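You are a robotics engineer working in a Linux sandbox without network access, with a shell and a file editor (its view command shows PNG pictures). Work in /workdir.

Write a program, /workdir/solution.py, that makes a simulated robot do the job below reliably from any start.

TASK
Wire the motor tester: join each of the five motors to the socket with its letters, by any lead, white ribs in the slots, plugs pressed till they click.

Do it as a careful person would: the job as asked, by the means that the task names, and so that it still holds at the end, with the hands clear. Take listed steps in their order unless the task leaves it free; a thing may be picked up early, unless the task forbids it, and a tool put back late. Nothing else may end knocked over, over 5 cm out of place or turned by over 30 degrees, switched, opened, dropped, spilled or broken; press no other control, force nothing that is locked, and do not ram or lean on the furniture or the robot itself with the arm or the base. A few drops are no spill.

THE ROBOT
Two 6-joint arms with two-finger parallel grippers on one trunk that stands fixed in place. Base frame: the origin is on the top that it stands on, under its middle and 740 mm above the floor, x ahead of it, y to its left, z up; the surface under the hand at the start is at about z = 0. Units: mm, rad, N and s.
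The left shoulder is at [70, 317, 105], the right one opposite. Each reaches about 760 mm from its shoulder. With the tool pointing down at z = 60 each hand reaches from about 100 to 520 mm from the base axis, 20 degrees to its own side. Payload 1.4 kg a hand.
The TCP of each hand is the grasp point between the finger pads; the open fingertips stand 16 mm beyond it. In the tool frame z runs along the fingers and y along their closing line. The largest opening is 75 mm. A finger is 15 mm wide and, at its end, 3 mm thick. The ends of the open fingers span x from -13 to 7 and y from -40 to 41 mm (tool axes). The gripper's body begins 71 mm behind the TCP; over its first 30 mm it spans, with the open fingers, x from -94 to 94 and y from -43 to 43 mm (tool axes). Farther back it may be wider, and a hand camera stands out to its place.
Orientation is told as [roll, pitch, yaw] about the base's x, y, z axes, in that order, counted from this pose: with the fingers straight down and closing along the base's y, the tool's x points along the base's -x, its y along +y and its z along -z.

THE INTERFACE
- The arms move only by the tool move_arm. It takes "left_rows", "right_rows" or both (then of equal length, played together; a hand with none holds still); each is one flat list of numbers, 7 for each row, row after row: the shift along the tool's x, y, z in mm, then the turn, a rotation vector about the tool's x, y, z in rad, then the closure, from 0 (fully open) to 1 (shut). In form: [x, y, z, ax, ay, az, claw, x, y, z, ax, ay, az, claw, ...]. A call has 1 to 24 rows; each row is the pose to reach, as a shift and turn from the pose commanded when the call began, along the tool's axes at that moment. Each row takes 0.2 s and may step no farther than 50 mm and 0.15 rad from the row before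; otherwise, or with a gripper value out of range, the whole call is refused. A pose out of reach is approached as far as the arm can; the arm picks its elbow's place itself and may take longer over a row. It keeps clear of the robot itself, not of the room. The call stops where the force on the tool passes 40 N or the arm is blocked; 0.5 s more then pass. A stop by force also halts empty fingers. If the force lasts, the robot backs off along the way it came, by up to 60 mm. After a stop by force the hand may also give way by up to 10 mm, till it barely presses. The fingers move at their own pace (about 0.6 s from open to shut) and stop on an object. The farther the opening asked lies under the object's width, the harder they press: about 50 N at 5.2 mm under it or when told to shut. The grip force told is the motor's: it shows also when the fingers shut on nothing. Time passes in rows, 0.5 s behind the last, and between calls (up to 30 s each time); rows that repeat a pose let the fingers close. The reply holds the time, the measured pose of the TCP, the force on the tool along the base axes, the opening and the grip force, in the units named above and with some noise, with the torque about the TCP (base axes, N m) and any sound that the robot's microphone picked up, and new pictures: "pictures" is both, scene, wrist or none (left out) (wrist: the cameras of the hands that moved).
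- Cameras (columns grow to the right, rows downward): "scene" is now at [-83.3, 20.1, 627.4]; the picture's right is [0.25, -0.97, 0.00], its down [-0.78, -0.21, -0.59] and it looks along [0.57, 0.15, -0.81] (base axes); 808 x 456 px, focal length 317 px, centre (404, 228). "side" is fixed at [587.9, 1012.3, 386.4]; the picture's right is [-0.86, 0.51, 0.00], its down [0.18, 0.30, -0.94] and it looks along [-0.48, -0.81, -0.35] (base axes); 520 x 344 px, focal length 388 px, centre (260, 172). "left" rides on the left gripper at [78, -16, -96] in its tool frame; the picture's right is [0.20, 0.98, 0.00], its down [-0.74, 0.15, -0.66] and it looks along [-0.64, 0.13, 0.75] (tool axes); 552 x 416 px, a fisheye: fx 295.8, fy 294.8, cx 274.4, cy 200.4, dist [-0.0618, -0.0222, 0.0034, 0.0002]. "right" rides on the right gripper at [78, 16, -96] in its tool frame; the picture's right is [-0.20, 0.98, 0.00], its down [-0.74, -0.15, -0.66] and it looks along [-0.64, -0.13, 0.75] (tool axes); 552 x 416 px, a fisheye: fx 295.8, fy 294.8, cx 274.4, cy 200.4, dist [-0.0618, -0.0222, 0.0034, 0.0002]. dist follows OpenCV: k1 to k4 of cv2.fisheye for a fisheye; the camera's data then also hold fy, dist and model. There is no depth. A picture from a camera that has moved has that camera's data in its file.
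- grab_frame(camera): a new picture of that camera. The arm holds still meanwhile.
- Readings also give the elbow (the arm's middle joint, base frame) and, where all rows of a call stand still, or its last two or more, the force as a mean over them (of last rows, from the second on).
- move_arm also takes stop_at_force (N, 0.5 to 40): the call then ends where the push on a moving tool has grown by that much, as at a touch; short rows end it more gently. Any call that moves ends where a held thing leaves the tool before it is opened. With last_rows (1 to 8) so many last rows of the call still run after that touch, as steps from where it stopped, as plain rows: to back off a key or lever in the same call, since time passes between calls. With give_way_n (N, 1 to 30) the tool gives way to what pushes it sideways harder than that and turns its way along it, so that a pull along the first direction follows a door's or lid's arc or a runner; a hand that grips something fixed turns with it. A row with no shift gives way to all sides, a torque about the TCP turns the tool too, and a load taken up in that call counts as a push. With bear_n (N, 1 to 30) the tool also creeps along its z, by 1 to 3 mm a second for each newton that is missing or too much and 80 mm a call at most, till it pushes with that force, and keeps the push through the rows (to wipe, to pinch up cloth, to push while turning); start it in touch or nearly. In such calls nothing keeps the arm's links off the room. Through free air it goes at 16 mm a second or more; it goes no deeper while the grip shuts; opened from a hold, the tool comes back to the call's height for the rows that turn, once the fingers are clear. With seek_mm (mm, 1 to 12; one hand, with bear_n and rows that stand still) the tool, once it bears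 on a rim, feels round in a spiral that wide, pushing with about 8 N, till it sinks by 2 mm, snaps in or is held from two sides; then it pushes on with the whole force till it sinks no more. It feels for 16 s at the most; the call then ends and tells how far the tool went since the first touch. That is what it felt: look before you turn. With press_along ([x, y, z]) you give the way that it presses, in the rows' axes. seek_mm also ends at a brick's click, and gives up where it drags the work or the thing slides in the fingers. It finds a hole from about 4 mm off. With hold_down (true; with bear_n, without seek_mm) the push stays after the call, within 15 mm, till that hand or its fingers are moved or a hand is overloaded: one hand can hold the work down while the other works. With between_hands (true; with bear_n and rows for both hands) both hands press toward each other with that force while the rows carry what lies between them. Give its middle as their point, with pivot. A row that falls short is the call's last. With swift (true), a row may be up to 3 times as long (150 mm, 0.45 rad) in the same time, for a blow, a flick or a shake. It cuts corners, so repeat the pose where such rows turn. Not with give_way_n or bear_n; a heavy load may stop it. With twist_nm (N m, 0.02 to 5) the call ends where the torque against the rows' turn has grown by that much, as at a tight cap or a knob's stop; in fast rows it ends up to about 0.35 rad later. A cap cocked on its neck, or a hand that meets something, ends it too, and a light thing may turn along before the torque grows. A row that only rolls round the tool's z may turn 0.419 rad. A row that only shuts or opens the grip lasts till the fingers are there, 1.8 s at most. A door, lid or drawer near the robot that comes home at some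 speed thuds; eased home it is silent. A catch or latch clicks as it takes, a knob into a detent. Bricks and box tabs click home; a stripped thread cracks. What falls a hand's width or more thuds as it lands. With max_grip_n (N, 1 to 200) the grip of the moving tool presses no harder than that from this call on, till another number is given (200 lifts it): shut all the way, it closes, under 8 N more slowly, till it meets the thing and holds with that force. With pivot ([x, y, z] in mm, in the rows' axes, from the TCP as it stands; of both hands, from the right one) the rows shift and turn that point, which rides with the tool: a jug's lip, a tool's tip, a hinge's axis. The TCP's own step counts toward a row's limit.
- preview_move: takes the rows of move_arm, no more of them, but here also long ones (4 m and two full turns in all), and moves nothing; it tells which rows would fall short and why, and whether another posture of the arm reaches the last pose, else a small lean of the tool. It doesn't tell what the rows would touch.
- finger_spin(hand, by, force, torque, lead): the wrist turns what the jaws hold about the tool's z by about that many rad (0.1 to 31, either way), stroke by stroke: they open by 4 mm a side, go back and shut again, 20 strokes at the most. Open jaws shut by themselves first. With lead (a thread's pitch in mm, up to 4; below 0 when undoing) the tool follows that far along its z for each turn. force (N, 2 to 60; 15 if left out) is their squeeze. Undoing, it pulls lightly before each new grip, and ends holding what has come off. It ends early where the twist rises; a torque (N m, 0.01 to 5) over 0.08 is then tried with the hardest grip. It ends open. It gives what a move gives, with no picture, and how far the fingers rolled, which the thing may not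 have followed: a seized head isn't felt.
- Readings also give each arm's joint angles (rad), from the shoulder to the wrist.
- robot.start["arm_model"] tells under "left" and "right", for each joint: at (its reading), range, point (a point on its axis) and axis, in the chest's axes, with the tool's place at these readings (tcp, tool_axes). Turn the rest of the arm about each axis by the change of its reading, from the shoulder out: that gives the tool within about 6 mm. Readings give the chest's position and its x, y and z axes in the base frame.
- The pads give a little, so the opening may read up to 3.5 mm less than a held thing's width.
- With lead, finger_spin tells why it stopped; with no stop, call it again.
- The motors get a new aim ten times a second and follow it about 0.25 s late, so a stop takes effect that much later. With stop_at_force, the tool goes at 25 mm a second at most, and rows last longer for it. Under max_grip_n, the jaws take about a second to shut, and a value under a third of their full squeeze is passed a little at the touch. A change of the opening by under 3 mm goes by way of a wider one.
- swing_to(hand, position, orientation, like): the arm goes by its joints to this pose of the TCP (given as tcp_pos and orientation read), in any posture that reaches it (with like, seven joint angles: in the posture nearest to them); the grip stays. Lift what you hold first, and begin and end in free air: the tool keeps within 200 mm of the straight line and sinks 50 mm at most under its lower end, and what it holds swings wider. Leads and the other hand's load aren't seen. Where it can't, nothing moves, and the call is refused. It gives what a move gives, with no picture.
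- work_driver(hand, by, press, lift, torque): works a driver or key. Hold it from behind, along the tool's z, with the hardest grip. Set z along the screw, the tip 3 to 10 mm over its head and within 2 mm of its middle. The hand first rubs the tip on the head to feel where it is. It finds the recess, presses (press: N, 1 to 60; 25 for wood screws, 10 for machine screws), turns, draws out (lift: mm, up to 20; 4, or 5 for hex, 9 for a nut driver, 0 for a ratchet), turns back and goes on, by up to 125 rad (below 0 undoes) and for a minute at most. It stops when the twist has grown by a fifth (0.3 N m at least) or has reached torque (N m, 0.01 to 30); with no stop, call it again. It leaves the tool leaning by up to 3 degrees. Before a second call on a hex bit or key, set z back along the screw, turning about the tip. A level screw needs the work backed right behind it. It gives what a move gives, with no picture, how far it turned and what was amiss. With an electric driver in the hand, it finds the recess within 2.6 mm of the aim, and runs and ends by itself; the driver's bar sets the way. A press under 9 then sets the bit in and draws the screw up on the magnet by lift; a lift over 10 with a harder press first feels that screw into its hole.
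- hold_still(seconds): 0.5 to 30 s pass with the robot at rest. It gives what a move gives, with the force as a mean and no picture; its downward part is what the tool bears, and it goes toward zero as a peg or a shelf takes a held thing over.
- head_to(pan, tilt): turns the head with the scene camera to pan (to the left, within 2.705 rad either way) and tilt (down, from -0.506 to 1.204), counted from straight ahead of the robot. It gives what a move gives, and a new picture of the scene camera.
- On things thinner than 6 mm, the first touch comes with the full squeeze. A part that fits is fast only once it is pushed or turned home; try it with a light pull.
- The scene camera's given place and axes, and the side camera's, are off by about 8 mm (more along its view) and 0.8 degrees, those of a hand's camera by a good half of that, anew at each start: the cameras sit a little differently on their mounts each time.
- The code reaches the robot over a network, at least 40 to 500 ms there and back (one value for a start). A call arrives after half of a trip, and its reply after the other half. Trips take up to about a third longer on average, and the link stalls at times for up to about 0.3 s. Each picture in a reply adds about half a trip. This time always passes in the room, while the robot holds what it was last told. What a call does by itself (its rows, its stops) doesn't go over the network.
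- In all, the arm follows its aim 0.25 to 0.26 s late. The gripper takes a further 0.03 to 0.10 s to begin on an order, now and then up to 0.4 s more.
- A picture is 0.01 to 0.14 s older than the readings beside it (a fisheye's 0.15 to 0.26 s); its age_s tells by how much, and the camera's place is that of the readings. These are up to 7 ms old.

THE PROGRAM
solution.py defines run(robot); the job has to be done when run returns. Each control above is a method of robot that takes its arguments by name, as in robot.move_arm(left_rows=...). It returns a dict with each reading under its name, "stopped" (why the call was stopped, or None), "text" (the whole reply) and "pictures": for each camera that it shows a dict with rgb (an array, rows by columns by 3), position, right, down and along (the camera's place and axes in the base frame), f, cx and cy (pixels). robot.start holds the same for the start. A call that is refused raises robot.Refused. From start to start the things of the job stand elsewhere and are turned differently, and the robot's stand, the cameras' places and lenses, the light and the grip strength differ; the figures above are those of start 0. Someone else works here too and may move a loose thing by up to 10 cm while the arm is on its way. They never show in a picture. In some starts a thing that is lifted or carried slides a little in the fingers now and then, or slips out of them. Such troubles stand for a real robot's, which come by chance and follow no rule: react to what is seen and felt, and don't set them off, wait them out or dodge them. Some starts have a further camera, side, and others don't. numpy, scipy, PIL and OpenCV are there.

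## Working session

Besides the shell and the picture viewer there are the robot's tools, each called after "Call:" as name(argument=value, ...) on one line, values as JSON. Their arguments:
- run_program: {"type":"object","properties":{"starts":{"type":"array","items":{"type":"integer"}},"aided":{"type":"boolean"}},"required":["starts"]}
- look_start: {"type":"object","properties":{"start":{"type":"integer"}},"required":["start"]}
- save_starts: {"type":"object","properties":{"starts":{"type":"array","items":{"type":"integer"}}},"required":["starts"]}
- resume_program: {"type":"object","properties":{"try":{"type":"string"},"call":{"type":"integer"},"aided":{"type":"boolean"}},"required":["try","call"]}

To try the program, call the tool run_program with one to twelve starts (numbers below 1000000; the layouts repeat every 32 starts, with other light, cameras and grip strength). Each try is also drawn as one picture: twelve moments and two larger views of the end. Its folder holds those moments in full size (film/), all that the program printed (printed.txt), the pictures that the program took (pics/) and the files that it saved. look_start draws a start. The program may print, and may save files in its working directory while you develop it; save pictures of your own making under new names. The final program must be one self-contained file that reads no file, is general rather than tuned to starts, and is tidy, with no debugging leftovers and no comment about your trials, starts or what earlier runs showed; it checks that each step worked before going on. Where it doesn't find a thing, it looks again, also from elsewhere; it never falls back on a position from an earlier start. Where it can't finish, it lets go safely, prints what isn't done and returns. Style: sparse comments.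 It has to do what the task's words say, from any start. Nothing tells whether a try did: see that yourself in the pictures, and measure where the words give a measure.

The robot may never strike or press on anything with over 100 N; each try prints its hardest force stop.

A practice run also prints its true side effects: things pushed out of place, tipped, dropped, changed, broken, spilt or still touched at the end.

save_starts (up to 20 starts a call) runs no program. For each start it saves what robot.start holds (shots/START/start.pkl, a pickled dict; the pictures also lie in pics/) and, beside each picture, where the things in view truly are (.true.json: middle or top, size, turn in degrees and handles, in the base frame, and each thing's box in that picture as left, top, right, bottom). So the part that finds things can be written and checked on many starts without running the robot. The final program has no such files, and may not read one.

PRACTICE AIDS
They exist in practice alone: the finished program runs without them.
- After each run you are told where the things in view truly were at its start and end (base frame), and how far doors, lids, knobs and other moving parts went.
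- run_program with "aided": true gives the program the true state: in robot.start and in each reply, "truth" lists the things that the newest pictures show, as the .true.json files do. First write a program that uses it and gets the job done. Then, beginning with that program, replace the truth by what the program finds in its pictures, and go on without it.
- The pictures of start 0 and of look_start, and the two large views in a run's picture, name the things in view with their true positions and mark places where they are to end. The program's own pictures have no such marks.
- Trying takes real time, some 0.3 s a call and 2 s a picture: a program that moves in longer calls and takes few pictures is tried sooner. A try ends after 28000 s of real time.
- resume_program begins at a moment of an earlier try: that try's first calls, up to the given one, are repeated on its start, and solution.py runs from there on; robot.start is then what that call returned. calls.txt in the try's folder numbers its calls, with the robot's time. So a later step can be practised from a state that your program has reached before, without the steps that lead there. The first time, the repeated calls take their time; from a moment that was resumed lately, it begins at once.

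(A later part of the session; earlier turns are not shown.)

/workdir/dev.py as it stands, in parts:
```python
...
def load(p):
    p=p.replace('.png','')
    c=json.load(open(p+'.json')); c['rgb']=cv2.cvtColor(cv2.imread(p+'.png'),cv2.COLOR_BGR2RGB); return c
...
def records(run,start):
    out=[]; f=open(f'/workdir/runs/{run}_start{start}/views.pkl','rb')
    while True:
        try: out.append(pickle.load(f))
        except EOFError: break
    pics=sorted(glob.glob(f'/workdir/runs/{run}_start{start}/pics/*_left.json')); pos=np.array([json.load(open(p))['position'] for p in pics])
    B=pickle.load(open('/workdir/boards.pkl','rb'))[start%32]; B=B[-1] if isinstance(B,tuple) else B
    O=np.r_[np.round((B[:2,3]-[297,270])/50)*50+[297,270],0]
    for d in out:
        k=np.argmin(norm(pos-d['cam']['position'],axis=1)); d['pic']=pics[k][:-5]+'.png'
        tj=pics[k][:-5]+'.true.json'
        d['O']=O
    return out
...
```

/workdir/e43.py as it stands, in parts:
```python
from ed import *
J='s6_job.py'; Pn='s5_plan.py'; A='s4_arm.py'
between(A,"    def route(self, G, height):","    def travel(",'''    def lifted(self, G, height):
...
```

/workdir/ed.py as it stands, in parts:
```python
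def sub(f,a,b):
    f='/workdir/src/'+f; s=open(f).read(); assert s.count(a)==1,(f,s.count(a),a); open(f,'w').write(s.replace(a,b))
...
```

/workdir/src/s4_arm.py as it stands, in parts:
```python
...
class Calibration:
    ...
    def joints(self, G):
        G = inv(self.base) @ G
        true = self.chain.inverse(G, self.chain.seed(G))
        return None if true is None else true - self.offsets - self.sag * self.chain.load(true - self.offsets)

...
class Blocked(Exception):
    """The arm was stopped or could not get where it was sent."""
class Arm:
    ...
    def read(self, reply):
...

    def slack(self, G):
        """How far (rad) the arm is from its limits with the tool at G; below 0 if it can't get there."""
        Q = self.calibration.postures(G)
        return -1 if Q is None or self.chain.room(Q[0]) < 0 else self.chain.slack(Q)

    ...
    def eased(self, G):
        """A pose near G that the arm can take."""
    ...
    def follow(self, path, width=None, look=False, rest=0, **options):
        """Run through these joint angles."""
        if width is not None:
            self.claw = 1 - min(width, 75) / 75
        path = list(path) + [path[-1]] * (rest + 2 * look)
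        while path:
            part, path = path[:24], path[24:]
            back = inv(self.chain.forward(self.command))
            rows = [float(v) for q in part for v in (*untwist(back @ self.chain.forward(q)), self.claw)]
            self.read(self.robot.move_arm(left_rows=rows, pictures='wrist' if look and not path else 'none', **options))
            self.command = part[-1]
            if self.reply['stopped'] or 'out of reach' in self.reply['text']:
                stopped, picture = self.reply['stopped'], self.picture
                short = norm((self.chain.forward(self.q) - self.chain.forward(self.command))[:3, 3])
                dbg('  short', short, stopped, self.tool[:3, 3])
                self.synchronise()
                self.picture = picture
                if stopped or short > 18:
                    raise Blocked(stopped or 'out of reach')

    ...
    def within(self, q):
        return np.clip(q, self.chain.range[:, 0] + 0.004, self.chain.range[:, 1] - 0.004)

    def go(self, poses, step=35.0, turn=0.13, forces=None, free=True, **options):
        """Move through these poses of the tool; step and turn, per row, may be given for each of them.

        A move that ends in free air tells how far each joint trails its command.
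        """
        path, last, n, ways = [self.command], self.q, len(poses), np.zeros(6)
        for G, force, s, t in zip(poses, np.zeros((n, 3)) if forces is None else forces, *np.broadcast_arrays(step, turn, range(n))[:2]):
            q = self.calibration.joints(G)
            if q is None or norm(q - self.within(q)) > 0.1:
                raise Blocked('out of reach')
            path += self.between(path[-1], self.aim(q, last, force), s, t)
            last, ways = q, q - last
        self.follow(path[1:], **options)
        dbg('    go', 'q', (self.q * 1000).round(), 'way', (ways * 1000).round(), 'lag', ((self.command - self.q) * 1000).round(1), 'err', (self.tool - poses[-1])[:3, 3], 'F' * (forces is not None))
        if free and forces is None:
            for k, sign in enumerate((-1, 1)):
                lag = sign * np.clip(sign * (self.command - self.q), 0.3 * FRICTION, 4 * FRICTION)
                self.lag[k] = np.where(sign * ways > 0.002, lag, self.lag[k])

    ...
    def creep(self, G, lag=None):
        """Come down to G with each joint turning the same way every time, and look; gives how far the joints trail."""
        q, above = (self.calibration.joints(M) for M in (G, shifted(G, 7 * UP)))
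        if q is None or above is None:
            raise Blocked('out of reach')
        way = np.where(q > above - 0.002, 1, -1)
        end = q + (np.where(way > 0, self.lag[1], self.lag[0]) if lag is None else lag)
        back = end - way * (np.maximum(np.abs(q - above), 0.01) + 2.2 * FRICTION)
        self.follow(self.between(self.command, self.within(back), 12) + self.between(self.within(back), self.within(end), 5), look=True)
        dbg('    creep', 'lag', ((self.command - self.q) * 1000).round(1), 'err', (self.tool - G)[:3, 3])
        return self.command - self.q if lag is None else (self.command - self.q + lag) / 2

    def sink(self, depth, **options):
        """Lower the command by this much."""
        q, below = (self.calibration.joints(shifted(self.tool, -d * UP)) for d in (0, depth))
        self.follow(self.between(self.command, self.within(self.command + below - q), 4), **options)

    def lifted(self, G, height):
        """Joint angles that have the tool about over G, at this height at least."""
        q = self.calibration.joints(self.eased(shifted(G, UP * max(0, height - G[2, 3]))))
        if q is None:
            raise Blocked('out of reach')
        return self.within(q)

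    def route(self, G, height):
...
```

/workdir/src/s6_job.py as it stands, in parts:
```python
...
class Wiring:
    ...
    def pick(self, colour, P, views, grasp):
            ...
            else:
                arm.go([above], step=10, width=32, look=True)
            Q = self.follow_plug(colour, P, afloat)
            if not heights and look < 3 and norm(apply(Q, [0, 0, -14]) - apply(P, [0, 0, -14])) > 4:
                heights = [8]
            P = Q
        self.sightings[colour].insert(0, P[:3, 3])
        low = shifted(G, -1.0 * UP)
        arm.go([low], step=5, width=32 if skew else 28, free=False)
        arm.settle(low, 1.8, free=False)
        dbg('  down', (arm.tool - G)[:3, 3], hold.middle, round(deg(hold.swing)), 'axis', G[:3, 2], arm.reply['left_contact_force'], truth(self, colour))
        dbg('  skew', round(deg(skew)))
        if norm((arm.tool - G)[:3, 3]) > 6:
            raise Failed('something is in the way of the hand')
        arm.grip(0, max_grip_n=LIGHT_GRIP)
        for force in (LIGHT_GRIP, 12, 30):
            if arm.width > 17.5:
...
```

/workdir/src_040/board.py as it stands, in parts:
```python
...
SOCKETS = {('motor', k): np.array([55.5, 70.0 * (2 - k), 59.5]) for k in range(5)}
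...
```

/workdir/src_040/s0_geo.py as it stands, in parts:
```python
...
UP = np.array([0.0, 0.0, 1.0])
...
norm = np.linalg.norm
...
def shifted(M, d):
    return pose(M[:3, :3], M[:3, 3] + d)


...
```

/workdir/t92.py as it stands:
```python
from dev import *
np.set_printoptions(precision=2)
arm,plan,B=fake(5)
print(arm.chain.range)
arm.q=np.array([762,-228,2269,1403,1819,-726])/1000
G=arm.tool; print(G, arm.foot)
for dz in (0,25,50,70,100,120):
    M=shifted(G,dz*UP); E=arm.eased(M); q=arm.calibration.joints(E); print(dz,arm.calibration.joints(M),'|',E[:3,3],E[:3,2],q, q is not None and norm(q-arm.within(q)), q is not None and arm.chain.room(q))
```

View /workdir/v/a.png

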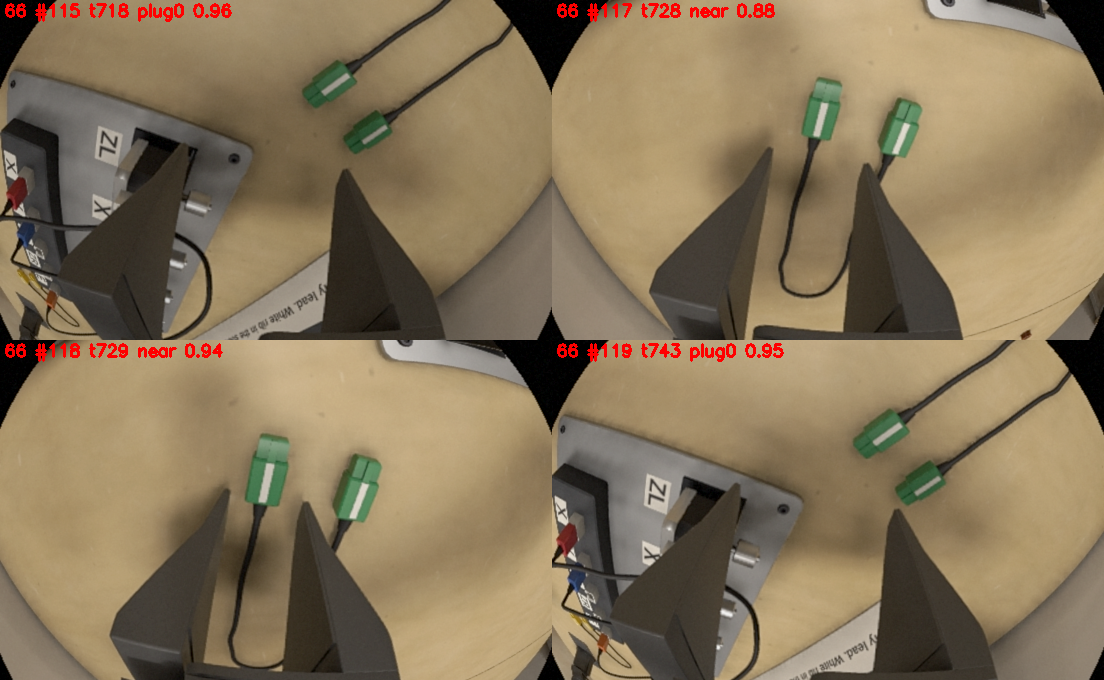

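```bash
cd /workdir && cat > e44.py <<'EOF'
from ed import *
J='s6_job.py'; Pn='s5_plan.py'; A='s4_arm.py'
sub(J,"arm.go([low], step=5, width=32 if skew else 28, free=False)","arm.go([shifted(low, 5 * UP), low], step=[5, 3], width=32 if skew else 28, free=False)")
sub(A,"    def slack(self, G):",'''    def angles(self, G):
        q = self.calibration.joints(G)
        if q is None:
            raise Blocked('out of reach')
        return q

    def slack(self, G):''')
sub(A,"""            q = self.calibration.joints(G)
            if q is None or norm(q - self.within(q)) > 0.1:
""","""            q = self.angles(G)
            if norm(q - self.within(q)) > 0.1:
""")
sub(A,"""        q, above = (self.calibration.joints(M) for M in (G, shifted(G, 7 * UP)))
        if q is None or above is None:
            raise Blocked('out of reach')
""","""        q, above = self.angles(G), self.angles(shifted(G, 7 * UP))
""")
sub(A,"q, below = (self.calibration.joints(shifted(self.tool, -d * UP)) for d in (0, depth))","q, below = self.angles(self.tool), self.angles(shifted(self.tool, -depth * UP))")
sub(A,"""        q = self.calibration.joints(self.eased(shifted(G, UP * max(0, height - G[2, 3]))))
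        if q is None:
            raise Blocked('out of reach')
        return self.within(q)
""","""        return self.within(self.angles(self.eased(shifted(G, UP * max(0, height - G[2, 3])))))
""")
sub(A,"""            self.read(self.robot.move_arm(left_rows=rows, pictures='wrist' if look and not path else 'none', **options))
""","""            try:
                self.read(self.robot.move_arm(left_rows=rows, pictures='wrist' if look and not path else 'none', **options))
            except self.robot.Refused as refusal:
                raise Blocked(refusal)
""")
EOF
python3 e44.py; echo "CAP=1500" | ./b.sh && python3 -c "import solution" && python3 t92.py | tail -1 && cp -r src src_041; grep -n "def gauss_newton" -A18 src/s0_geo.py
```

```text
120 [ 0.76 -0.22  1.79  1.88  1.82 -0.73] | [-37.85 -63.62 216.77] [ 0.36 -0.05 -0.93] [ 0.6  -0.6   1.91  1.5   1.74 -0.92] 0.0 86.84637149909065
106:def gauss_newton(residual, x, robust=0, scale=1.0, rounds=4):
107-    """Least squares; the first `robust` residuals get Cauchy weights. Gives x, the residuals and the weighted Jacobian."""
108-    x = np.array(x, float)
109-    for _ in range(rounds):
110-        r = residual(x)
111-        w = np.ones(len(r))
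112-        w[:robust] = (1 + (r[:robust] / scale) ** 2) ** -0.5
113-        J = np.array([(residual(x + 1e-5 * e) - r) / 1e-5 for e in np.eye(len(x))]).T * w[:, None]
114-        x -= np.linalg.solve(J.T @ J + 1e-9 * np.eye(len(x)), J.T @ (r * w))
115-    return x, residual(x), J
116-
117-
```

Call:
run_program(starts=[70,79,81,83,85,86,87,88,89,91,93,94], aided=true)

```text
start 70: the program ran to its end; ended at 996 s after 394 calls; force stops 0; side effects: none; picture: runs/041_start70/film.png
truly, at the start (base frame, mm): red-plugged lead middle [213.0, 651.0, 3.0]; red lead plug middle [159.0, 557.0, 6.0], turned -18.0 degrees; blue-plugged lead middle [311.0, 667.0, 3.0]; blue lead plug middle [273.0, 566.0, 6.0], turned -9.0 degrees; blue lead plug middle [317.0, 559.0, 6.0], turned -9.0 degrees; green-plugged lead middle [463.0, 660.0, 3.0]; green lead plug middle [419.0, 561.0, 6.0], turned -12.0 degrees; green lead plug middle [462.0, 552.0, 6.0], turned -12.0 degrees; yellow-plugged lead middle [176.0, -23.0, 3.0]; yellow lead plug middle [127.0, 74.0, 6.0], turned -165.0 degrees; yellow lead plug middle [170.0, 85.0, 6.0], turned -165.0 degrees; orange-plugged lead middle [294.0, -25.0, 3.0]; orange lead plug middle [324.0, 79.0, 6.0], turned 152.0 degrees; orange lead plug middle [363.0, 59.0, 6.0], turned 153.0 degrees; ring gear middle [290.0, -215.0, 14.0], turned -90.0 degrees; gear retainer middle [264.0, -345.0, 5.0], turned -45.0 degrees
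truly, at the end (base frame, mm): red-plugged lead middle [340.0, 441.0, 82.0]; red lead plug middle [242.0, 420.0, 48.0], turned -90.0 degrees; red lead plug middle [352.0, 390.0, 70.0], turned -90.0 degrees; blue-plugged lead middle [307.0, 322.0, 61.0]; blue lead plug middle [242.0, 370.0, 48.0], turned -90.0 degrees; blue lead plug middle [352.0, 251.0, 70.0], turned -92.0 degrees; green-plugged lead middle [321.0, 373.0, 73.0]; green lead plug middle [352.0, 460.0, 69.0], turned -91.0 degrees; green lead plug middle [242.0, 320.0, 48.0], turned -89.0 degrees; yellow-plugged lead middle [316.0, 196.0, 55.0]; yellow lead plug middle [242.0, 270.0, 48.0], turned -90.0 degrees; yellow lead plug middle [352.0, 180.0, 69.0], turned -90.0 degrees; orange-plugged lead middle [335.0, 243.0, 62.0]; orange lead plug middle [242.0, 220.0, 48.0], turned -90.0 degrees; orange lead plug middle [352.0, 320.0, 69.0], turned -91.0 degrees; ring gear middle [290.0, -215.0, 14.0], turned -90.0 degrees
open []
seated 10 t 995.9

start 79: the program ran to its end; ended at 1428 s after 533 calls; force stops 0; side effects: none; picture: runs/041_start79/film.png
truly, at the start (base frame, mm): red-plugged lead middle [44.0, 527.0, 3.0]; red lead plug middle [13.0, 424.0, 6.0], turned -5.0 degrees; red lead plug middle [57.0, 420.0, 6.0], turned -5.0 degrees; blue-plugged lead middle [180.0, 553.0, 3.0]; blue lead plug middle [157.0, 447.0, 6.0], turned -4.0 degrees; blue lead plug middle [198.0, 447.0, 6.0], turned -1.0 degrees; green-plugged lead middle [253.0, 556.0, 3.0]; green lead plug middle [240.0, 452.0, 6.0], turned 5.0 degrees; green lead plug middle [281.0, 449.0, 6.0], turned 5.0 degrees; yellow-plugged lead middle [197.0, -160.0, 3.0]; yellow lead plug middle [137.0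, -70.0, 6.0], turned -158.0 degrees; yellow lead plug middle [178.0, -53.0, 6.0], turned -158.0 degrees; orange-plugged lead middle [296.0, -104.0, 3.0]; orange lead plug middle [229.0, -19.0, 6.0], turned -153.0 degrees; orange lead plug middle [268.0, 1.0, 6.0], turned -153.0 degrees; ring gear middle [240.0, -315.0, 14.0], turned -90.0 degrees
truly, at the end (base frame, mm): red-plugged lead middle [251.0, 293.0, 61.0]; red lead plug middle [192.0, 220.0, 48.0], turned -90.0 degrees; red lead plug middle [302.0, 360.0, 69.0], turned -91.0 degrees; blue-plugged lead middle [250.0, 326.0, 69.0]; blue lead plug middle [192.0, 320.0, 48.0], turned -91.0 degrees; blue lead plug middle [302.0, 290.0, 69.0], turned -90.0 degrees; green-plugged lead middle [264.0, 221.0, 67.0]; green lead plug middle [192.0, 270.0, 48.0], turned -90.0 degrees; green lead plug middle [302.0, 150.0, 69.0], turned -91.0 degrees; yellow-plugged lead middle [261.0, 83.0, 69.0]; yellow lead plug middle [192.0, 170.0, 48.0], turned -91.0 degrees; yellow lead plug middle [302.0, 80.0, 69.0], turned -90.0 degrees; orange-plugged lead middle [289.0, 143.0, 66.0]; orange lead plug middle [192.0, 120.0, 48.0], turned -90.0 degrees; orange lead plug middle [302.0, 220.0, 69.0], turned -91.0 degrees; ring gear middle [240.0, -315.0, 14.0], turned -90.0 degrees
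open []
seated 10 t 1427.3

start 81: the program ran to its end; ended at 907 s after 346 calls; force stops 0; side effects: none; picture: runs/041_start81/film.png
truly, at the start (base frame, mm): red-plugged lead middle [152.0, 538.0, 3.0]; red lead plug middle [75.0, 462.0, 6.0], turned -33.0 degrees; red lead plug middle [112.0, 438.0, 6.0], turned -33.0 degrees; blue-plugged lead middle [261.0, 636.0, 3.0]; blue lead plug middle [274.0, 528.0, 6.0], turned 18.0 degrees; blue lead plug middle [315.0, 542.0, 6.0], turned 18.0 degrees; green-plugged lead middle [395.0, 614.0, 3.0]; green lead plug middle [388.0, 505.0, 6.0], turned 8.0 degrees; green lead plug middle [431.0, 511.0, 6.0], turned 8.0 degrees; yellow-plugged lead middle [95.0, 32.0, 3.0]; yellow lead plug middle [60.0, 135.0, 6.0], turned -173.0 degrees; yellow lead plug middle [103.0, 140.0, 6.0], turned -173.0 degrees; orange-plugged lead middle [405.0, -64.0, 3.0]; orange lead plug middle [321.0, 4.0, 6.0], turned -141.0 degrees; orange lead plug middle [355.0, 32.0, 6.0], turned -141.0 degrees; ring gear middle [290.0, -265.0, 14.0], turned -90.0 degrees
truly, at the end (base frame, mm): red-plugged lead middle [283.0, 356.0, 69.0]; red lead plug middle [242.0, 270.0, 48.0], turned -90.0 degrees; red lead plug middle [352.0, 410.0, 69.0], turned -89.0 degrees; blue-plugged lead middle [339.0, 284.0, 75.0]; blue lead plug middle [242.0, 320.0, 48.0], turned -90.0 degrees; blue lead plug middle [352.0, 200.0, 69.0], turned -89.0 degrees; green-plugged lead middle [338.0, 396.0, 77.0]; green lead plug middle [242.0, 370.0, 49.0], turned -90.0 degrees; green lead plug middle [352.0, 340.0, 70.0], turned -90.0 degrees; yellow-plugged lead middle [301.0, 131.0, 79.0]; yellow lead plug middle [242.0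, 220.0, 48.0], turned -90.0 degrees; yellow lead plug middle [352.0, 130.0, 69.0], turned -90.0 degrees; orange-plugged lead middle [340.0, 193.0, 73.0]; orange lead plug middle [242.0, 170.0, 49.0], turned -90.0 degrees; orange lead plug middle [352.0, 270.0, 69.0], turned -90.0 degrees; ring gear middle [290.0, -265.0, 14.0], turned -90.0 degrees
open []
seated 10 t 906.5

start 83: the program ran to its end; ended at 1010 s after 348 calls; force stops 0; side effects: none; picture: runs/041_start83/film.png
truly, at the start (base frame, mm): red-plugged lead middle [241.0, 641.0, 3.0]; red lead plug middle [184.0, 549.0, 6.0], turned -20.0 degrees; red lead plug middle [226.0, 534.0, 6.0], turned -20.0 degrees; blue-plugged lead middle [309.0, 592.0, 3.0]; blue lead plug middle [278.0, 488.0, 6.0], turned -5.0 degrees; blue lead plug middle [322.0, 485.0, 6.0], turned -5.0 degrees; green-plugged lead middle [416.0, 605.0, 3.0]; green lead plug middle [360.0, 512.0, 6.0], turned -20.0 degrees; green lead plug middle [401.0, 497.0, 6.0], turned -20.0 degrees; yellow-plugged lead middle [102.0, 20.0, 3.0]; yellow lead plug middle [65.0, 122.0, 6.0], turned -172.0 degrees; yellow lead plug middle [109.0, 129.0, 6.0], turned -172.0 degrees; orange-plugged lead middle [302.0, -62.0, 3.0]; orange lead plug middle [338.0, 40.0, 6.0], turned 149.0 degrees; orange lead plug middle [376.0, 17.0, 6.0], turned 149.0 degrees; ring gear middle [290.0, -265.0, 14.0], turned -90.0 degrees
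truly, at the end (base frame, mm): red-plugged lead middle [320.0, 388.0, 75.0]; red lead plug middle [242.0, 370.0, 48.0], turned -90.0 degrees; red lead plug middle [352.0, 340.0, 69.0], turned -90.0 degrees; blue-plugged lead middle [297.0, 260.0, 60.0]; blue lead plug middle [242.0, 320.0, 48.0], turned -89.0 degrees; blue lead plug middle [352.0, 200.0, 69.0], turned -90.0 degrees; green-plugged lead middle [287.0, 383.0, 84.0]; green lead plug middle [242.0, 270.0, 48.0], turned -89.0 degrees; green lead plug middle [352.0, 410.0, 69.0], turned -90.0 degrees; yellow-plugged lead middle [296.0, 143.0, 70.0]; yellow lead plug middle [242.0, 220.0, 48.0], turned -90.0 degrees; yellow lead plug middle [352.0, 130.0, 70.0], turned -90.0 degrees; orange-plugged lead middle [340.0, 191.0, 75.0]; orange lead plug middle [242.0, 170.0, 48.0], turned -90.0 degrees; orange lead plug middle [352.0, 270.0, 69.0], turned -90.0 degrees; ring gear middle [290.0, -265.0, 14.0], turned -90.0 degrees
open []
seated 10 t 1009.2

start 85: the program ran to its end; ended at 958 s after 377 calls; force stops 0; side effects: none; picture: runs/041_start85/film.png
truly, at the start (base frame, mm): red-plugged lead middle [107.0, 604.0, 3.0]; red lead plug middle [134.0, 499.0, 6.0], turned 26.0 degrees; red lead plug middle [173.0, 518.0, 6.0], turned 26.0 degrees; blue-plugged lead middle [231.0, 643.0, 3.0]; blue lead plug middle [211.0, 537.0, 6.0], turned 1.0 degrees; blue lead plug middle [255.0, 537.0, 6.0], turned 1.0 degrees; green-plugged lead middle [470.0, 605.0, 3.0]; green lead plug middle [454.0, 498.0, 6.0], turned 3.0 degrees; green lead plug middle [498.0, 501.0, 6.0], turned 3.0 degrees; yellow-plugged lead middle [100.0, 11.0, 3.0]; yellow lead plug middle [64.0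, 113.0, 6.0], turned -172.0 degrees; yellow lead plug middle [108.0, 119.0, 6.0], turned -172.0 degrees; orange-plugged lead middle [209.0, -64.0, 3.0]; orange lead plug middle [174.0, 39.0, 6.0], turned -173.0 degrees; orange lead plug middle [218.0, 44.0, 6.0], turned -173.0 degrees; ring gear middle [290.0, -265.0, 14.0], turned -90.0 degrees
truly, at the end (base frame, mm): red-plugged lead middle [334.0, 371.0, 63.0]; red lead plug middle [242.0, 370.0, 48.0], turned -91.0 degrees; red lead plug middle [352.0, 340.0, 69.0], turned -90.0 degrees; blue-plugged lead middle [338.0, 286.0, 78.0]; blue lead plug middle [242.0, 320.0, 49.0], turned -90.0 degrees; blue lead plug middle [352.0, 200.0, 69.0], turned -90.0 degrees; green-plugged lead middle [282.0, 328.0, 79.0]; green lead plug middle [352.0, 410.0, 69.0], turned -90.0 degrees; green lead plug middle [242.0, 270.0, 48.0], turned -91.0 degrees; yellow-plugged lead middle [311.0, 131.0, 70.0]; yellow lead plug middle [242.0, 220.0, 48.0], turned -90.0 degrees; yellow lead plug middle [352.0, 130.0, 69.0], turned -91.0 degrees; orange-plugged lead middle [338.0, 192.0, 68.0]; orange lead plug middle [242.0, 170.0, 48.0], turned -91.0 degrees; orange lead plug middle [352.0, 270.0, 69.0], turned -91.0 degrees; ring gear middle [290.0, -265.0, 14.0], turned -90.0 degrees
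open []
seated 10 t 957.7

start 86: the program ran to its end; ended at 1099 s after 360 calls; force stops 0; side effects: none; picture: runs/041_start86/film.png
truly, at the start (base frame, mm): red-plugged lead middle [37.0, 526.0, 3.0]; red lead plug middle [81.0, 427.0, 6.0], turned 36.0 degrees; red lead plug middle [116.0, 452.0, 6.0], turned 36.0 degrees; blue-plugged lead middle [270.0, 604.0, 3.0]; blue lead plug middle [263.0, 497.0, 6.0], turned 8.0 degrees; blue lead plug middle [307.0, 503.0, 6.0], turned 8.0 degrees; green-plugged lead middle [475.0, 603.0, 3.0]; green lead plug middle [457.0, 496.0, 6.0], turned 2.0 degrees; green lead plug middle [501.0, 498.0, 6.0], turned 2.0 degrees; yellow-plugged lead middle [161.0, -61.0, 3.0]; yellow lead plug middle [166.0, 47.0, 6.0], turned 165.0 degrees; yellow lead plug middle [208.0, 36.0, 6.0], turned 165.0 degrees; orange-plugged lead middle [295.0, -95.0, 3.0]; orange lead plug middle [292.0, 13.0, 6.0], turned 170.0 degrees; orange lead plug middle [335.0, 6.0, 6.0], turned 170.0 degrees; ring gear middle [290.0, -265.0, 14.0], turned -90.0 degrees
truly, at the end (base frame, mm): red-plugged lead middle [349.0, 375.0, 83.0]; red lead plug middle [242.0, 370.0, 48.0], turned -91.0 degrees; red lead plug middle [352.0, 340.0, 69.0], turned -90.0 degrees; blue-plugged lead middle [307.0, 270.0, 61.0]; blue lead plug middle [242.0, 320.0, 48.0], turned -90.0 degrees; blue lead plug middle [353.0, 200.0, 70.0], turned -91.0 degrees; green-plugged lead middle [299.0, 342.0, 64.0]; green lead plug middle [242.0, 270.0, 48.0], turned -89.0 degrees; green lead plug middle [352.0, 410.0, 69.0], turned -90.0 degrees; yellow-plugged lead middle [310.0, 132.0, 70.0]; yellow lead plug middle [242.0, 220.0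, 48.0], turned -90.0 degrees; yellow lead plug middle [352.0, 130.0, 69.0], turned -90.0 degrees; orange-plugged lead middle [339.0, 191.0, 67.0]; orange lead plug middle [242.0, 170.0, 48.0], turned -90.0 degrees; orange lead plug middle [352.0, 270.0, 69.0], turned -90.0 degrees; ring gear middle [290.0, -265.0, 14.0], turned -90.0 degrees
open []
seated 10 t 1097.8

start 87: the program ran to its end; ended at 1107 s after 396 calls; force stops 1, the hardest at 40 N; side effects: none; picture: runs/041_start87/film.png
truly, at the start (base frame, mm): red-plugged lead middle [90.0, 581.0, 3.0]; red lead plug middle [101.0, 474.0, 6.0], turned 18.0 degrees; red lead plug middle [142.0, 487.0, 6.0], turned 18.0 degrees; blue-plugged lead middle [254.0, 625.0, 3.0]; blue lead plug middle [248.0, 518.0, 6.0], turned 8.0 degrees; blue lead plug middle [291.0, 524.0, 6.0], turned 8.0 degrees; green-plugged lead middle [470.0, 616.0, 3.0]; green lead plug middle [405.0, 529.0, 6.0], turned -25.0 degrees; green lead plug middle [445.0, 511.0, 6.0], turned -25.0 degrees; yellow-plugged lead middle [155.0, -81.0, 3.0]; yellow lead plug middle [141.0, 27.0, 6.0], turned 176.0 degrees; yellow lead plug middle [185.0, 23.0, 6.0], turned 176.0 degrees; orange-plugged lead middle [290.0, -54.0, 3.0]; orange lead plug middle [275.0, 53.0, 6.0], turned 176.0 degrees; orange lead plug middle [319.0, 51.0, 6.0], turned 176.0 degrees; ring gear middle [290.0, -265.0, 14.0], turned -90.0 degrees
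truly, at the end (base frame, mm): red-plugged lead middle [334.0, 397.0, 74.0]; red lead plug middle [242.0, 370.0, 48.0], turned -91.0 degrees; red lead plug middle [352.0, 340.0, 69.0], turned -90.0 degrees; blue-plugged lead middle [299.0, 268.0, 57.0]; blue lead plug middle [242.0, 320.0, 48.0], turned -90.0 degrees; blue lead plug middle [352.0, 200.0, 70.0], turned -92.0 degrees; green-plugged lead middle [292.0, 378.0, 69.0]; green lead plug middle [242.0, 270.0, 48.0], turned -90.0 degrees; green lead plug middle [352.0, 410.0, 69.0], turned -90.0 degrees; yellow-plugged lead middle [321.0, 145.0, 59.0]; yellow lead plug middle [242.0, 220.0, 48.0], turned -91.0 degrees; yellow lead plug middle [352.0, 130.0, 69.0], turned -91.0 degrees; orange-plugged lead middle [336.0, 194.0, 64.0]; orange lead plug middle [242.0, 170.0, 48.0], turned -90.0 degrees; orange lead plug middle [352.0, 270.0, 69.0], turned -90.0 degrees; ring gear middle [290.0, -265.0, 14.0], turned -90.0 degrees
open []
seated 10 t 1105.8

start 88: the program ran to its end; ended at 1120 s after 378 calls; force stops 0; side effects: none; picture: runs/041_start88/film.png
truly, at the start (base frame, mm): red-plugged lead middle [73.0, 526.0, 3.0]; red lead plug middle [104.0, 422.0, 6.0], turned 29.0 degrees; red lead plug middle [143.0, 443.0, 6.0], turned 29.0 degrees; blue-plugged lead middle [220.0, 605.0, 3.0]; blue lead plug middle [227.0, 497.0, 6.0], turned 15.0 degrees; blue lead plug middle [269.0, 509.0, 6.0], turned 15.0 degrees; green-plugged lead middle [402.0, 647.0, 3.0]; green lead plug middle [352.0, 551.0, 6.0], turned -16.0 degrees; green lead plug middle [394.0, 538.0, 6.0], turned -16.0 degrees; yellow-plugged lead middle [105.0, -23.0, 3.0]; yellow lead plug middle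 [131.0, 83.0, 6.0], turned 155.0 degrees; yellow lead plug middle [171.0, 64.0, 6.0], turned 155.0 degrees; orange-plugged lead middle [371.0, -70.0, 3.0]; orange lead plug middle [330.0, 30.0, 6.0], turned -170.0 degrees; orange lead plug middle [373.0, 38.0, 6.0], turned -170.0 degrees; ring gear middle [290.0, -265.0, 14.0], turned -90.0 degrees
truly, at the end (base frame, mm): red-plugged lead middle [300.0, 321.0, 77.0]; red lead plug middle [242.0, 270.0, 48.0], turned -90.0 degrees; red lead plug middle [352.0, 410.0, 69.0], turned -90.0 degrees; blue-plugged lead middle [309.0, 271.0, 71.0]; blue lead plug middle [242.0, 320.0, 48.0], turned -90.0 degrees; blue lead plug middle [352.0, 200.0, 69.0], turned -90.0 degrees; green-plugged lead middle [335.0, 399.0, 77.0]; green lead plug middle [242.0, 370.0, 48.0], turned -87.0 degrees; green lead plug middle [352.0, 340.0, 69.0], turned -90.0 degrees; yellow-plugged lead middle [312.0, 133.0, 71.0]; yellow lead plug middle [242.0, 220.0, 48.0], turned -90.0 degrees; yellow lead plug middle [352.0, 130.0, 69.0], turned -90.0 degrees; orange-plugged lead middle [339.0, 192.0, 67.0]; orange lead plug middle [242.0, 170.0, 48.0], turned -90.0 degrees; orange lead plug middle [352.0, 270.0, 69.0], turned -89.0 degrees; ring gear middle [290.0, -265.0, 14.0], turned -90.0 degrees
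open []
seated 10 t 1119.1

start 89: the program ran to its end; ended at 1120 s after 357 calls; force stops 0; side effects: none; picture: runs/041_start89/film.png
truly, at the start (base frame, mm): red-plugged lead middle [201.0, 647.0, 3.0]; red lead plug middle [181.0, 541.0, 6.0], turned 1.0 degrees; red lead plug middle [225.0, 542.0, 6.0], turned 1.0 degrees; blue-plugged lead middle [302.0, 620.0, 3.0]; blue lead plug middle [271.0, 517.0, 6.0], turned -5.0 degrees; blue lead plug middle [315.0, 513.0, 6.0], turned -5.0 degrees; green-plugged lead middle [380.0, 601.0, 3.0]; green lead plug middle [392.0, 493.0, 6.0], turned 18.0 degrees; green lead plug middle [433.0, 507.0, 6.0], turned 18.0 degrees; yellow-plugged lead middle [66.0, -24.0, 3.0]; yellow lead plug middle [57.0, 84.0, 6.0], turned 173.0 degrees; yellow lead plug middle [101.0, 79.0, 6.0], turned 173.0 degrees; orange-plugged lead middle [330.0, -105.0, 3.0]; orange lead plug middle [312.0, 2.0, 6.0], turned 178.0 degrees; orange lead plug middle [356.0, 1.0, 6.0], turned 178.0 degrees; ring gear middle [290.0, -265.0, 14.0], turned -90.0 degrees
truly, at the end (base frame, mm): red-plugged lead middle [320.0, 389.0, 115.0]; red lead plug middle [242.0, 370.0, 48.0], turned -90.0 degrees; red lead plug middle [352.0, 340.0, 69.0], turned -90.0 degrees; blue-plugged lead middle [323.0, 280.0, 75.0]; blue lead plug middle [242.0, 320.0, 48.0], turned -90.0 degrees; blue lead plug middle [352.0, 200.0, 70.0], turned -90.0 degrees; green-plugged lead middle [275.0, 367.0, 84.0]; green lead plug middle [242.0, 270.0, 48.0], turned -90.0 degrees; green lead plug middle [352.0, 410.0, 69.0], turned -90.0 degrees; yellow-plugged lead middle [306.0, 130.0, 75.0]; yellow lead plug middle [242.0, 220.0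, 48.0], turned -91.0 degrees; yellow lead plug middle [352.0, 130.0, 69.0], turned -90.0 degrees; orange-plugged lead middle [339.0, 192.0, 68.0]; orange lead plug middle [242.0, 170.0, 48.0], turned -91.0 degrees; orange lead plug middle [352.0, 270.0, 69.0], turned -90.0 degrees; ring gear middle [290.0, -265.0, 14.0], turned -90.0 degrees
open []
seated 10 t 1118.9

start 91: the program ran to its end; ended at 954 s after 332 calls; force stops 0; side effects: none; picture: runs/041_start91/film.png
truly, at the start (base frame, mm): red-plugged lead middle [204.0, 602.0, 3.0]; red lead plug middle [158.0, 505.0, 6.0], turned -14.0 degrees; red lead plug middle [200.0, 494.0, 6.0], turned -14.0 degrees; blue-plugged lead middle [295.0, 608.0, 3.0]; blue lead plug middle [261.0, 505.0, 6.0], turned -6.0 degrees; blue lead plug middle [305.0, 500.0, 6.0], turned -6.0 degrees; green-plugged lead middle [397.0, 623.0, 3.0]; green lead plug middle [419.0, 517.0, 6.0], turned 23.0 degrees; green lead plug middle [460.0, 534.0, 6.0], turned 23.0 degrees; yellow-plugged lead middle [113.0, -15.0, 3.0]; yellow lead plug middle [79.0, 88.0, 6.0], turned -173.0 degrees; yellow lead plug middle [122.0, 93.0, 6.0], turned -173.0 degrees; orange-plugged lead middle [351.0, -62.0, 3.0]; orange lead plug middle [373.0, 44.0, 6.0], turned 157.0 degrees; orange lead plug middle [413.0, 27.0, 6.0], turned 157.0 degrees; ring gear middle [290.0, -265.0, 14.0], turned -90.0 degrees
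truly, at the end (base frame, mm): red-plugged lead middle [337.0, 371.0, 60.0]; red lead plug middle [242.0, 370.0, 49.0], turned -90.0 degrees; red lead plug middle [352.0, 340.0, 69.0], turned -90.0 degrees; blue-plugged lead middle [338.0, 284.0, 73.0]; blue lead plug middle [242.0, 320.0, 48.0], turned -90.0 degrees; blue lead plug middle [352.0, 200.0, 69.0], turned -90.0 degrees; green-plugged lead middle [291.0, 382.0, 85.0]; green lead plug middle [242.0, 270.0, 48.0], turned -90.0 degrees; green lead plug middle [352.0, 410.0, 71.0], turned -91.0 degrees; yellow-plugged lead middle [310.0, 130.0, 72.0]; yellow lead plug middle [242.0, 220.0, 48.0], turned -90.0 degrees; yellow lead plug middle [352.0, 130.0, 69.0], turned -90.0 degrees; orange-plugged lead middle [339.0, 192.0, 68.0]; orange lead plug middle [242.0, 170.0, 48.0], turned -90.0 degrees; orange lead plug middle [352.0, 270.0, 69.0], turned -91.0 degrees; ring gear middle [290.0, -265.0, 14.0], turned -90.0 degrees
open []
seated 10 t 953.3

start 93: the program ran to its end; ended at 983 s after 335 calls; force stops 0; side effects: none; picture: runs/041_start93/film.png
truly, at the start (base frame, mm): red-plugged lead middle [131.0, 500.0, 3.0]; red lead plug middle [109.0, 394.0, 6.0], turned 0.0 degrees; red lead plug middle [153.0, 394.0, 6.0], turned 0.0 degrees; blue-plugged lead middle [212.0, 598.0, 3.0]; blue lead plug middle [252.0, 497.0, 6.0], turned 33.0 degrees; blue lead plug middle [289.0, 522.0, 6.0], turned 33.0 degrees; green-plugged lead middle [401.0, 608.0, 3.0]; green lead plug middle [355.0, 511.0, 6.0], turned -14.0 degrees; green lead plug middle [397.0, 500.0, 6.0], turned -14.0 degrees; yellow-plugged lead middle [132.0, 21.0, 3.0]; yellow lead plug middle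 [90.0, 121.0, 6.0], turned -169.0 degrees; yellow lead plug middle [133.0, 130.0, 6.0], turned -169.0 degrees; orange-plugged lead middle [352.0, -86.0, 3.0]; orange lead plug middle [353.0, 22.0, 6.0], turned 168.0 degrees; orange lead plug middle [396.0, 13.0, 6.0], turned 168.0 degrees; ring gear middle [290.0, -265.0, 14.0], turned -90.0 degrees
truly, at the end (base frame, mm): red-plugged lead middle [310.0, 321.0, 75.0]; red lead plug middle [242.0, 270.0, 48.0], turned -90.0 degrees; red lead plug middle [352.0, 410.0, 69.0], turned -90.0 degrees; blue-plugged lead middle [326.0, 282.0, 72.0]; blue lead plug middle [242.0, 320.0, 48.0], turned -90.0 degrees; blue lead plug middle [352.0, 200.0, 69.0], turned -90.0 degrees; green-plugged lead middle [324.0, 369.0, 75.0]; green lead plug middle [242.0, 370.0, 48.0], turned -90.0 degrees; green lead plug middle [352.0, 340.0, 69.0], turned -90.0 degrees; yellow-plugged lead middle [311.0, 131.0, 70.0]; yellow lead plug middle [242.0, 220.0, 48.0], turned -91.0 degrees; yellow lead plug middle [352.0, 130.0, 69.0], turned -91.0 degrees; orange-plugged lead middle [338.0, 192.0, 68.0]; orange lead plug middle [242.0, 170.0, 48.0], turned -90.0 degrees; orange lead plug middle [352.0, 270.0, 69.0], turned -91.0 degrees; ring gear middle [290.0, -265.0, 14.0], turned -90.0 degrees
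open []
seated 10 t 981.9

start 94: the program ran to its end; ended at 883 s after 326 calls; force stops 0; side effects: none; picture: runs/041_start94/film.png
truly, at the start (base frame, mm): red-plugged lead middle [131.0, 580.0, 3.0]; red lead plug middle [98.0, 477.0, 6.0], turned -6.0 degrees; red lead plug middle [142.0, 472.0, 6.0], turned -6.0 degrees; blue-plugged lead middle [197.0, 646.0, 3.0]; blue lead plug middle [218.0, 539.0, 6.0], turned 22.0 degrees; blue lead plug middle [258.0, 556.0, 6.0], turned 22.0 degrees; green-plugged lead middle [360.0, 647.0, 3.0]; green lead plug middle [324.0, 545.0, 6.0], turned -8.0 degrees; green lead plug middle [367.0, 539.0, 6.0], turned -8.0 degrees; yellow-plugged lead middle [115.0, 2.0, 3.0]; yellow lead plug middle [145.0, 107.0, 6.0], turned 152.0 degrees; yellow lead plug middle [184.0, 86.0, 6.0], turned 153.0 degrees; orange-plugged lead middle [322.0, -39.0, 3.0]; orange lead plug middle [319.0, 69.0, 6.0], turned 169.0 degrees; orange lead plug middle [363.0, 61.0, 6.0], turned 169.0 degrees; ring gear middle [290.0, -215.0, 14.0], turned -90.0 degrees
truly, at the end (base frame, mm): red-plugged lead middle [302.0, 395.0, 58.0]; red lead plug middle [242.0, 320.0, 48.0], turned -90.0 degrees; red lead plug middle [352.0, 460.0, 69.0], turned -91.0 degrees; blue-plugged lead middle [303.0, 322.0, 59.0]; blue lead plug middle [242.0, 370.0, 48.0], turned -90.0 degrees; blue lead plug middle [352.0, 250.0, 70.0], turned -92.0 degrees; green-plugged lead middle [335.0, 449.0, 75.0]; green lead plug middle [242.0, 420.0, 48.0], turned -90.0 degrees; green lead plug middle [352.0, 390.0, 69.0], turned -90.0 degrees; yellow-plugged lead middle [310.0, 180.0, 71.0]; yellow lead plug middle [242.0, 270.0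, 48.0], turned -91.0 degrees; yellow lead plug middle [352.0, 180.0, 69.0], turned -90.0 degrees; orange-plugged lead middle [339.0, 241.0, 67.0]; orange lead plug middle [242.0, 220.0, 48.0], turned -91.0 degrees; orange lead plug middle [352.0, 320.0, 69.0], turned -90.0 degrees; ring gear middle [290.0, -215.0, 14.0], turned -90.0 degrees
open []
seated 10 t 882.9
```

```bash
cd /workdir; grep -n "green\|HEARD" runs/041_start91/log.txt | tail -12 | cut -c1-120; n=$(grep -n "^== ('green'" runs/041_start91/log.txt | head -1 | cut -d: -f1); tail -n +$n runs/041_start91/log.txt | grep -o "^ *[a-zA-Z=]*\|<\[ *5[3-7]\. *1[34][0-9]\.[^>]*>" | tr '\n' ' ' | sed 's/ go//g; s/ fix//g; s/ snap//g; s/  */ /g' | cut -c1-2600; grep review runs/041_start91/log.txt; W=200 ./T 041 70 79 81 83 85 86 87 88 89 91 93 94 | grep -v "None" | cut -c1-200
```

```text
323:  HEARD pop call 132
342:  HEARD snap call 138
407:  HEARD snap call 162
478:  HEARD snap call 191
492:  HEARD pop call 198
521:  HEARD snap call 206
529:== ('green', ('motor', 0), ('box', 2), 1) [] t 611.7 call 209
586:  HEARD snap call 230
594:== ('green', ('motor', 0), ('box', 2), 1) [('motor', 0)] t 681.8 call 233
647:  HEARD snap call 257
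718:  HEARD snap call 287
776:  HEARD snap call 312
== plug plug grasp near near down skew held pivot first wall tamp held throw held <[ 55. 140. 92.] y-90 t4> held <[ 57. 146. 79.] y-90 t5> felt <[ 57. 146. 79.] y-90 t5> creep held <[ 55. 138. 81.] y-89 t4> miss creep held <[ 55. 140. 83.] y-90 t2> miss light HEARD pressed <[ 56. 140. 69.] y-89 t3> rise <[ 55. 140. 69.] y-89 t2> == plug <[ 55. 140. 69.] y-89 t2> plug <[ 55. 140. 69.] y-89 t2> grasp near <[ 55. 140. 69.] y-89 t2> near <[ 55. 140. 69.] y-89 t2> down <[ 55. 140. 69.] y-89 t2> skew held <[ 55. 140. 69.] y-89 t2> pivot first <[ 55. 140. 69.] y-89 t2> wall <[ 55. 140. 69.] y-89 t2> tamp tamp held <[ 55. 140. 69.] y-89 t2> held <[ 55. 140. 69.] y-89 t2> held <[ 55. 140. 69.] y-89 t2> felt <[ 55. 140. 69.] y-89 t2> creep held <[ 55. 140. 69.] y-89 t2> miss light HEARD pressed <[ 55. 140. 69.] y-89 t2> rise <[ 55. 140. 69.] y-89 t2> rise <[ 55. 140. 69.] y-89 t2> rise <[ 55. 140. 71.] y-91 t2> == plug plug grasp near near down skew held pivot first wall tamp held throw held held felt creep held miss light HEARD pressed rise == plug grasp near near down skew held pivot first wall tamp tamp tamp held held held felt creep held miss light HEARD pressed rise rise rise == rise rise rise rise <[ 55. 140. 71.] y-91 t2> rise rise rise rise rise <[ 55. 140. 71.] y-91 t2> rise <[ 55. 140. 71.] y-91 t2> rise rise rise rise rise rise rise <[ 55. 140. 71.] y-91 t2> rise rise rise rise rise <[ 55. 140. 71.] y-91 t2> rise rise rise rise rise rise review == END 
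  review 0 [] {'b1': -0.8, 'm3': 0.1, 'b4': -0.3, 'm2': 1.4, 'b0': 0.4, 'm1': 0.1, 'm0': 0.1, 'b2': -1.2, 'm4': -0.3, 'b3': -0.6}
### 70
g[] t562 c217 P2<122 241 6 y-12 t90> G0.92 s95r0 !! out of reach
g[] t577 c221 P2<165 232 6 y-12 t90> G1.64 s100r0 !! MOVED
g[m0] t660 c251 P1 G1.41 s100r0 s100<25 230 12 y-138 t58> s100 wt20> s9 m1 l4.1 short[-64.7 .1 69.4] OK
### 79
o[m4] t262 c94 P3 G1.61 s80r3 s80<-14 -250 9 y-63 t90>k-10 s80r3 wt33> s35r3 !! is held the wrong way lay [-1.5 -321.6 40.7] [-.7 -.6 .4]
b[m0] t509 c184 P3 G0.63 s-60r3 s-60<-12 274 8 y-150 t90> s-37r3 m0.51#78 V2 v s-11r3 m0.54#79 s4r3 m0.65#80 m2 l4.9 NO[-1 1 -13] s18r3 m2 l4.1 NO[-1 1 -8] s30r3 wt41> s11r3 m0.59#89 s10r3 m0.67#90 m4
b[m0] t845 c316 P1 G1.32 s95r0 s95<-53 222 11 y-164 t110>k-10 s95 wt70> t-10 s40 wt65> s42 !! is held the wrong way lay [-2 321 31.2] [-.6 .7 .4] THUD short[-10.1 283.4 190.5]
b[m0] t905 c337 P1 G0.63 s65r0 s65<115 229 14 y-104 t40> s65 wt11> s-14 V-8 v s-31 m0.58#148 V-8 v s0 !! is held the wrong way lay [-88 244.3 28] [-.7 .6 .4]
### 81
o[m4 b4] t350 c132 P0 !! the fingers stand 2.4 mm1 apart
### 83
y[m4] t816 c278 P3 G0.9 s-65r1 s-65<-12 -280 8 y-38 t90> s-65r1 V2 v s0r1 m4 l-1.8 NO[-0 2 2] s-8r1 m2 l-3.1 NO[1 0 3] s-1r3 m2 l1.2 NO[0 -0 -1] s0r3 m2 l1.4 NO[0 -0 -1] s3r1 m2 l3.5 OK
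### 85
r[m0] t443 c170 P2 G0.87 s70r1 s75<3 277 8 y-146 t90>k10 s75r1 wt31> s2r1 !! the fingers stand .9 mm1 apart
y[m4] t799 c316 P3 G1.11 s80r3 s70<-12 -279 8 y-40 t90>k-10 s70r3 wt33> short[60.9 -171.2 49.5] !! the held thing left the tool
### 86
r[m0] t506 c164 P2 G0.68 s85r1 s85<27 322 8 y153 t90> s85r1 wt35> s3r1 m3 l4.0 NO[-3 -1 -9] s1r1 m1 l4.4 OK
y[] t848 c278 P2 G0.48 s95r0 s90<-89 -234 6 y165 t90> s90 wt24> short[60.3 -170 37] !! the held thing left the tool
### 87
r[m0] t481 c168 P2 G0.7 s85r1 s85<29 319 8 y171 t90> s85r1 wt57> s29r1 wt53> s26r1 m2 l3.2 OK
### 88
b[m0] t91 c31 P3 G0.31 s-55r3 s-55<29 327 9 y152 t82> s-55r3 m0.22 F18#15 V2 v s-36r3 V2 v v s-34r3 V2 v v s-34r3 !! is held the wrong way lay [-107.1 205.9 25.6] [.6 -.6 -.5]
b[m0] t185 c60 P1<-30 182 12 y154 t66> nothing at [-261.4 327.4 7.6] G5.0 s-55r2 unusable !! lies badly
### 89
r[m0] t485 c151 P3 G0.29 s-55r3 s-55<36 323 9 y117 t83> short[49.2 309 57.9] !! the held thing left the tool
r[m0] t529 c163 P3 G1.44 s85r3 s75<49 326 10 y-172 t84> s75r3 wt19> s-3r3 m1 l1.5 NO[0 0 -2] s-4r3 m2 l1.2 NO[0 1 -1] s-2r1 m1 l3.4 OK
g[] t694 c217 P2 G0.15 s75r0 s75<136 237 6 y18 t90> s75 THUD short[87.9 215.4 198.2] !! the held thing left the tool
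y[] t897 c283 P2 G1.15 s95r0 s95<-196 -191 6 y173 t90>k20 !! the fingers closed to 17.5 mm
### 91
### 93
### 94
g[m0] t429 c156 P2 G0.87 s75r1 s75<0 290 8 y-156 t90>k10 s75r1 wt26> s10r1 m3 l5.6 NO[-4 -2 -11] s12r1 m1 l3.2 OK
```

```bash
cd /workdir && sed -n 647,668p runs/041_start91/log.txt | cut -c1-210; cat > t94.py <<'EOF'
from dev import *
from collections import Counter
C=Counter(); ev=[]
for d in sorted(glob.glob('runs/04[01]_start*')):
    f=open(d+'/views.pkl','rb'); last={}
    while True:
        try: r=pickle.load(f)
        except EOFError: break
        for c,y,t in r['truth']:
            for s,p in SOCKETS.items():
                if norm((c-p)[:2])<2.5 and r['seated'].get(s)==r['colour']:
                    z=round(c[2]-(69 if s[0]=='motor' else 48))
                    if last.get(s,(None,))[0]!=z and (z>=2 or last.get(s,(0,))[0]>=2): ev.append((d[5:].replace('_start',':'),s[0][0]+str(s[1]),last.get(s,(None,))[0],z,t,int(r['clock']),r['text'][:4]))
                    last[s]=(z,t)
        for s in list(last):
            if s not in r['seated']: del last[s]
    for s,(z,t) in last.items(): C[s[0],z]+=1
print(sorted(C.items()))
for e in ev: print(*e)
EOF
python3 t94.py
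```

```text
  HEARD snap call 257
    go q [ -27. -293. 2308. 1163. 1584. 1551.] way [ -0.   2.  10. -13.  -0.  -0.] lag [ 1.3 33.4 53.6 -3.4 61.3 -1.9] err [-0.8  1.4 -0.8] F
  pressed True [ -1.2   1.7 -10.8] [0.9, -0.4, 17.2] <[-55.   0.  48.] y-90 t0> <[ 55. 140.  69.] y-89 t2>
    go q [ -31. -294. 2307. 1163. 1580. 1551.] way [0. 0. 0. 0. 0. 0.] lag [ 4.5  4.   9.9  3.1 18.1  2.1] err [0.4 0.  0.7] F
    go q [ -32. -307. 2040. 1446. 1586. 1549.] way [  -0.    1. -179.  178.   -0.   -0.] lag [  3.7   3.8 -11.6  10.    2.4   4. ] err [-0.6  0.3 -0.4] 
   fix 9 [-0.1  0.3 -0.2  0.1 -0.   0.2] call 260
  rise ('box', 2) [ 0.  -0.  -0.4] 0.79 <[-55.   0.  48.] y-90 t0> <[ 55. 140.  69.] y-89 t2>
      snap 108
    go q [-302.  339. 1464. 1322. 1580. -295.] way [  -6.   85.  223. -169.  -12.   -5.] lag [-2.3 13.8  6.9  1.8 -5.5 -3.8] err [1.  0.7 2.5] 
   fix 8 [-0.4 -0.  -0.1 -0.1 -0.1  0.2] call 261
  rise ('motor', 0) [-0.   0.4  0.2] 0.9 <[-55.   0.  48.] y-90 t0> <[ 55. 140.  69.] y-89 t2>
      snap 109
    go q [-311.  308. 1621. 1207. 1582. -301.] way [ -0.   5.  65. -70.  -0.  -0.] lag [-1.4 14.1  5.6  1.4 -1.   0.4] err [ 0.6 -0.4 -0.3] 
    go q [-312.  295. 1599. 1221. 1600. -301.] way [ -0.   1.  10. -11.  -0.  -0.] lag [  0.7  84.1  69.2 -61.1 -27.7   3.3] err [1.3 1.2 8.5] F
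    go q [-309.  291. 1595. 1225. 1604. -297.] way [ 0. -0.  0.  0. -0. -0.] lag [-1.6 14.7  9.9 -6.5 -7.3 -1.2] err [ 0.2 -0.5  2. ] F
    go q [-305.  302. 1320. 1495. 1607. -289.] way [   4.    5. -188.  169.    0.    4.] lag [  5.6  12.7 -14.8   7.3  -0.7   4.9] err [-1.3 -0.  -1. ] 
   fix 8 [ 0.1 -0.3 -0.   0.1  0.1  0.1] call 267
  rise ('motor', 0) [ 0.  -0.1  0.1] 0.79 <[-55.   0.  48.] y-90 t0> <[ 55. 140.  71.] y-91 t2>
      snap 110
== ('yellow', ('motor', 4), ('box', 3), -1) [] t 783.5 call 267
    go q [1457. -234. 2219. 1181. 1580. -363.] way [  -8.  159.  376. -317.  -20.   -9.] lag [  6.   13.2   2.9  -2.8 -10.2  -0.6] err [ 2.2  1.3 -0.4] 
   fix 2 [-0.   0.5  0.2 -0.  -0.1  0.2] call 268
[(('box', 0), 99), (('box', 1), 16), (('box', 2), 2), (('motor', 0), 104), (('motor', 1), 14), (('motor', 2), 1)]
040:45 b2 0 2 3 982 seat
040:65 b2 0 2 3 924 seat
041:81 m4 0 2 1 369 seat
041:87 b0 1 2 2 1059 seat
041:87 b0 2 0 0 1088 seat
041:91 m0 0 2 2 783 seat
```

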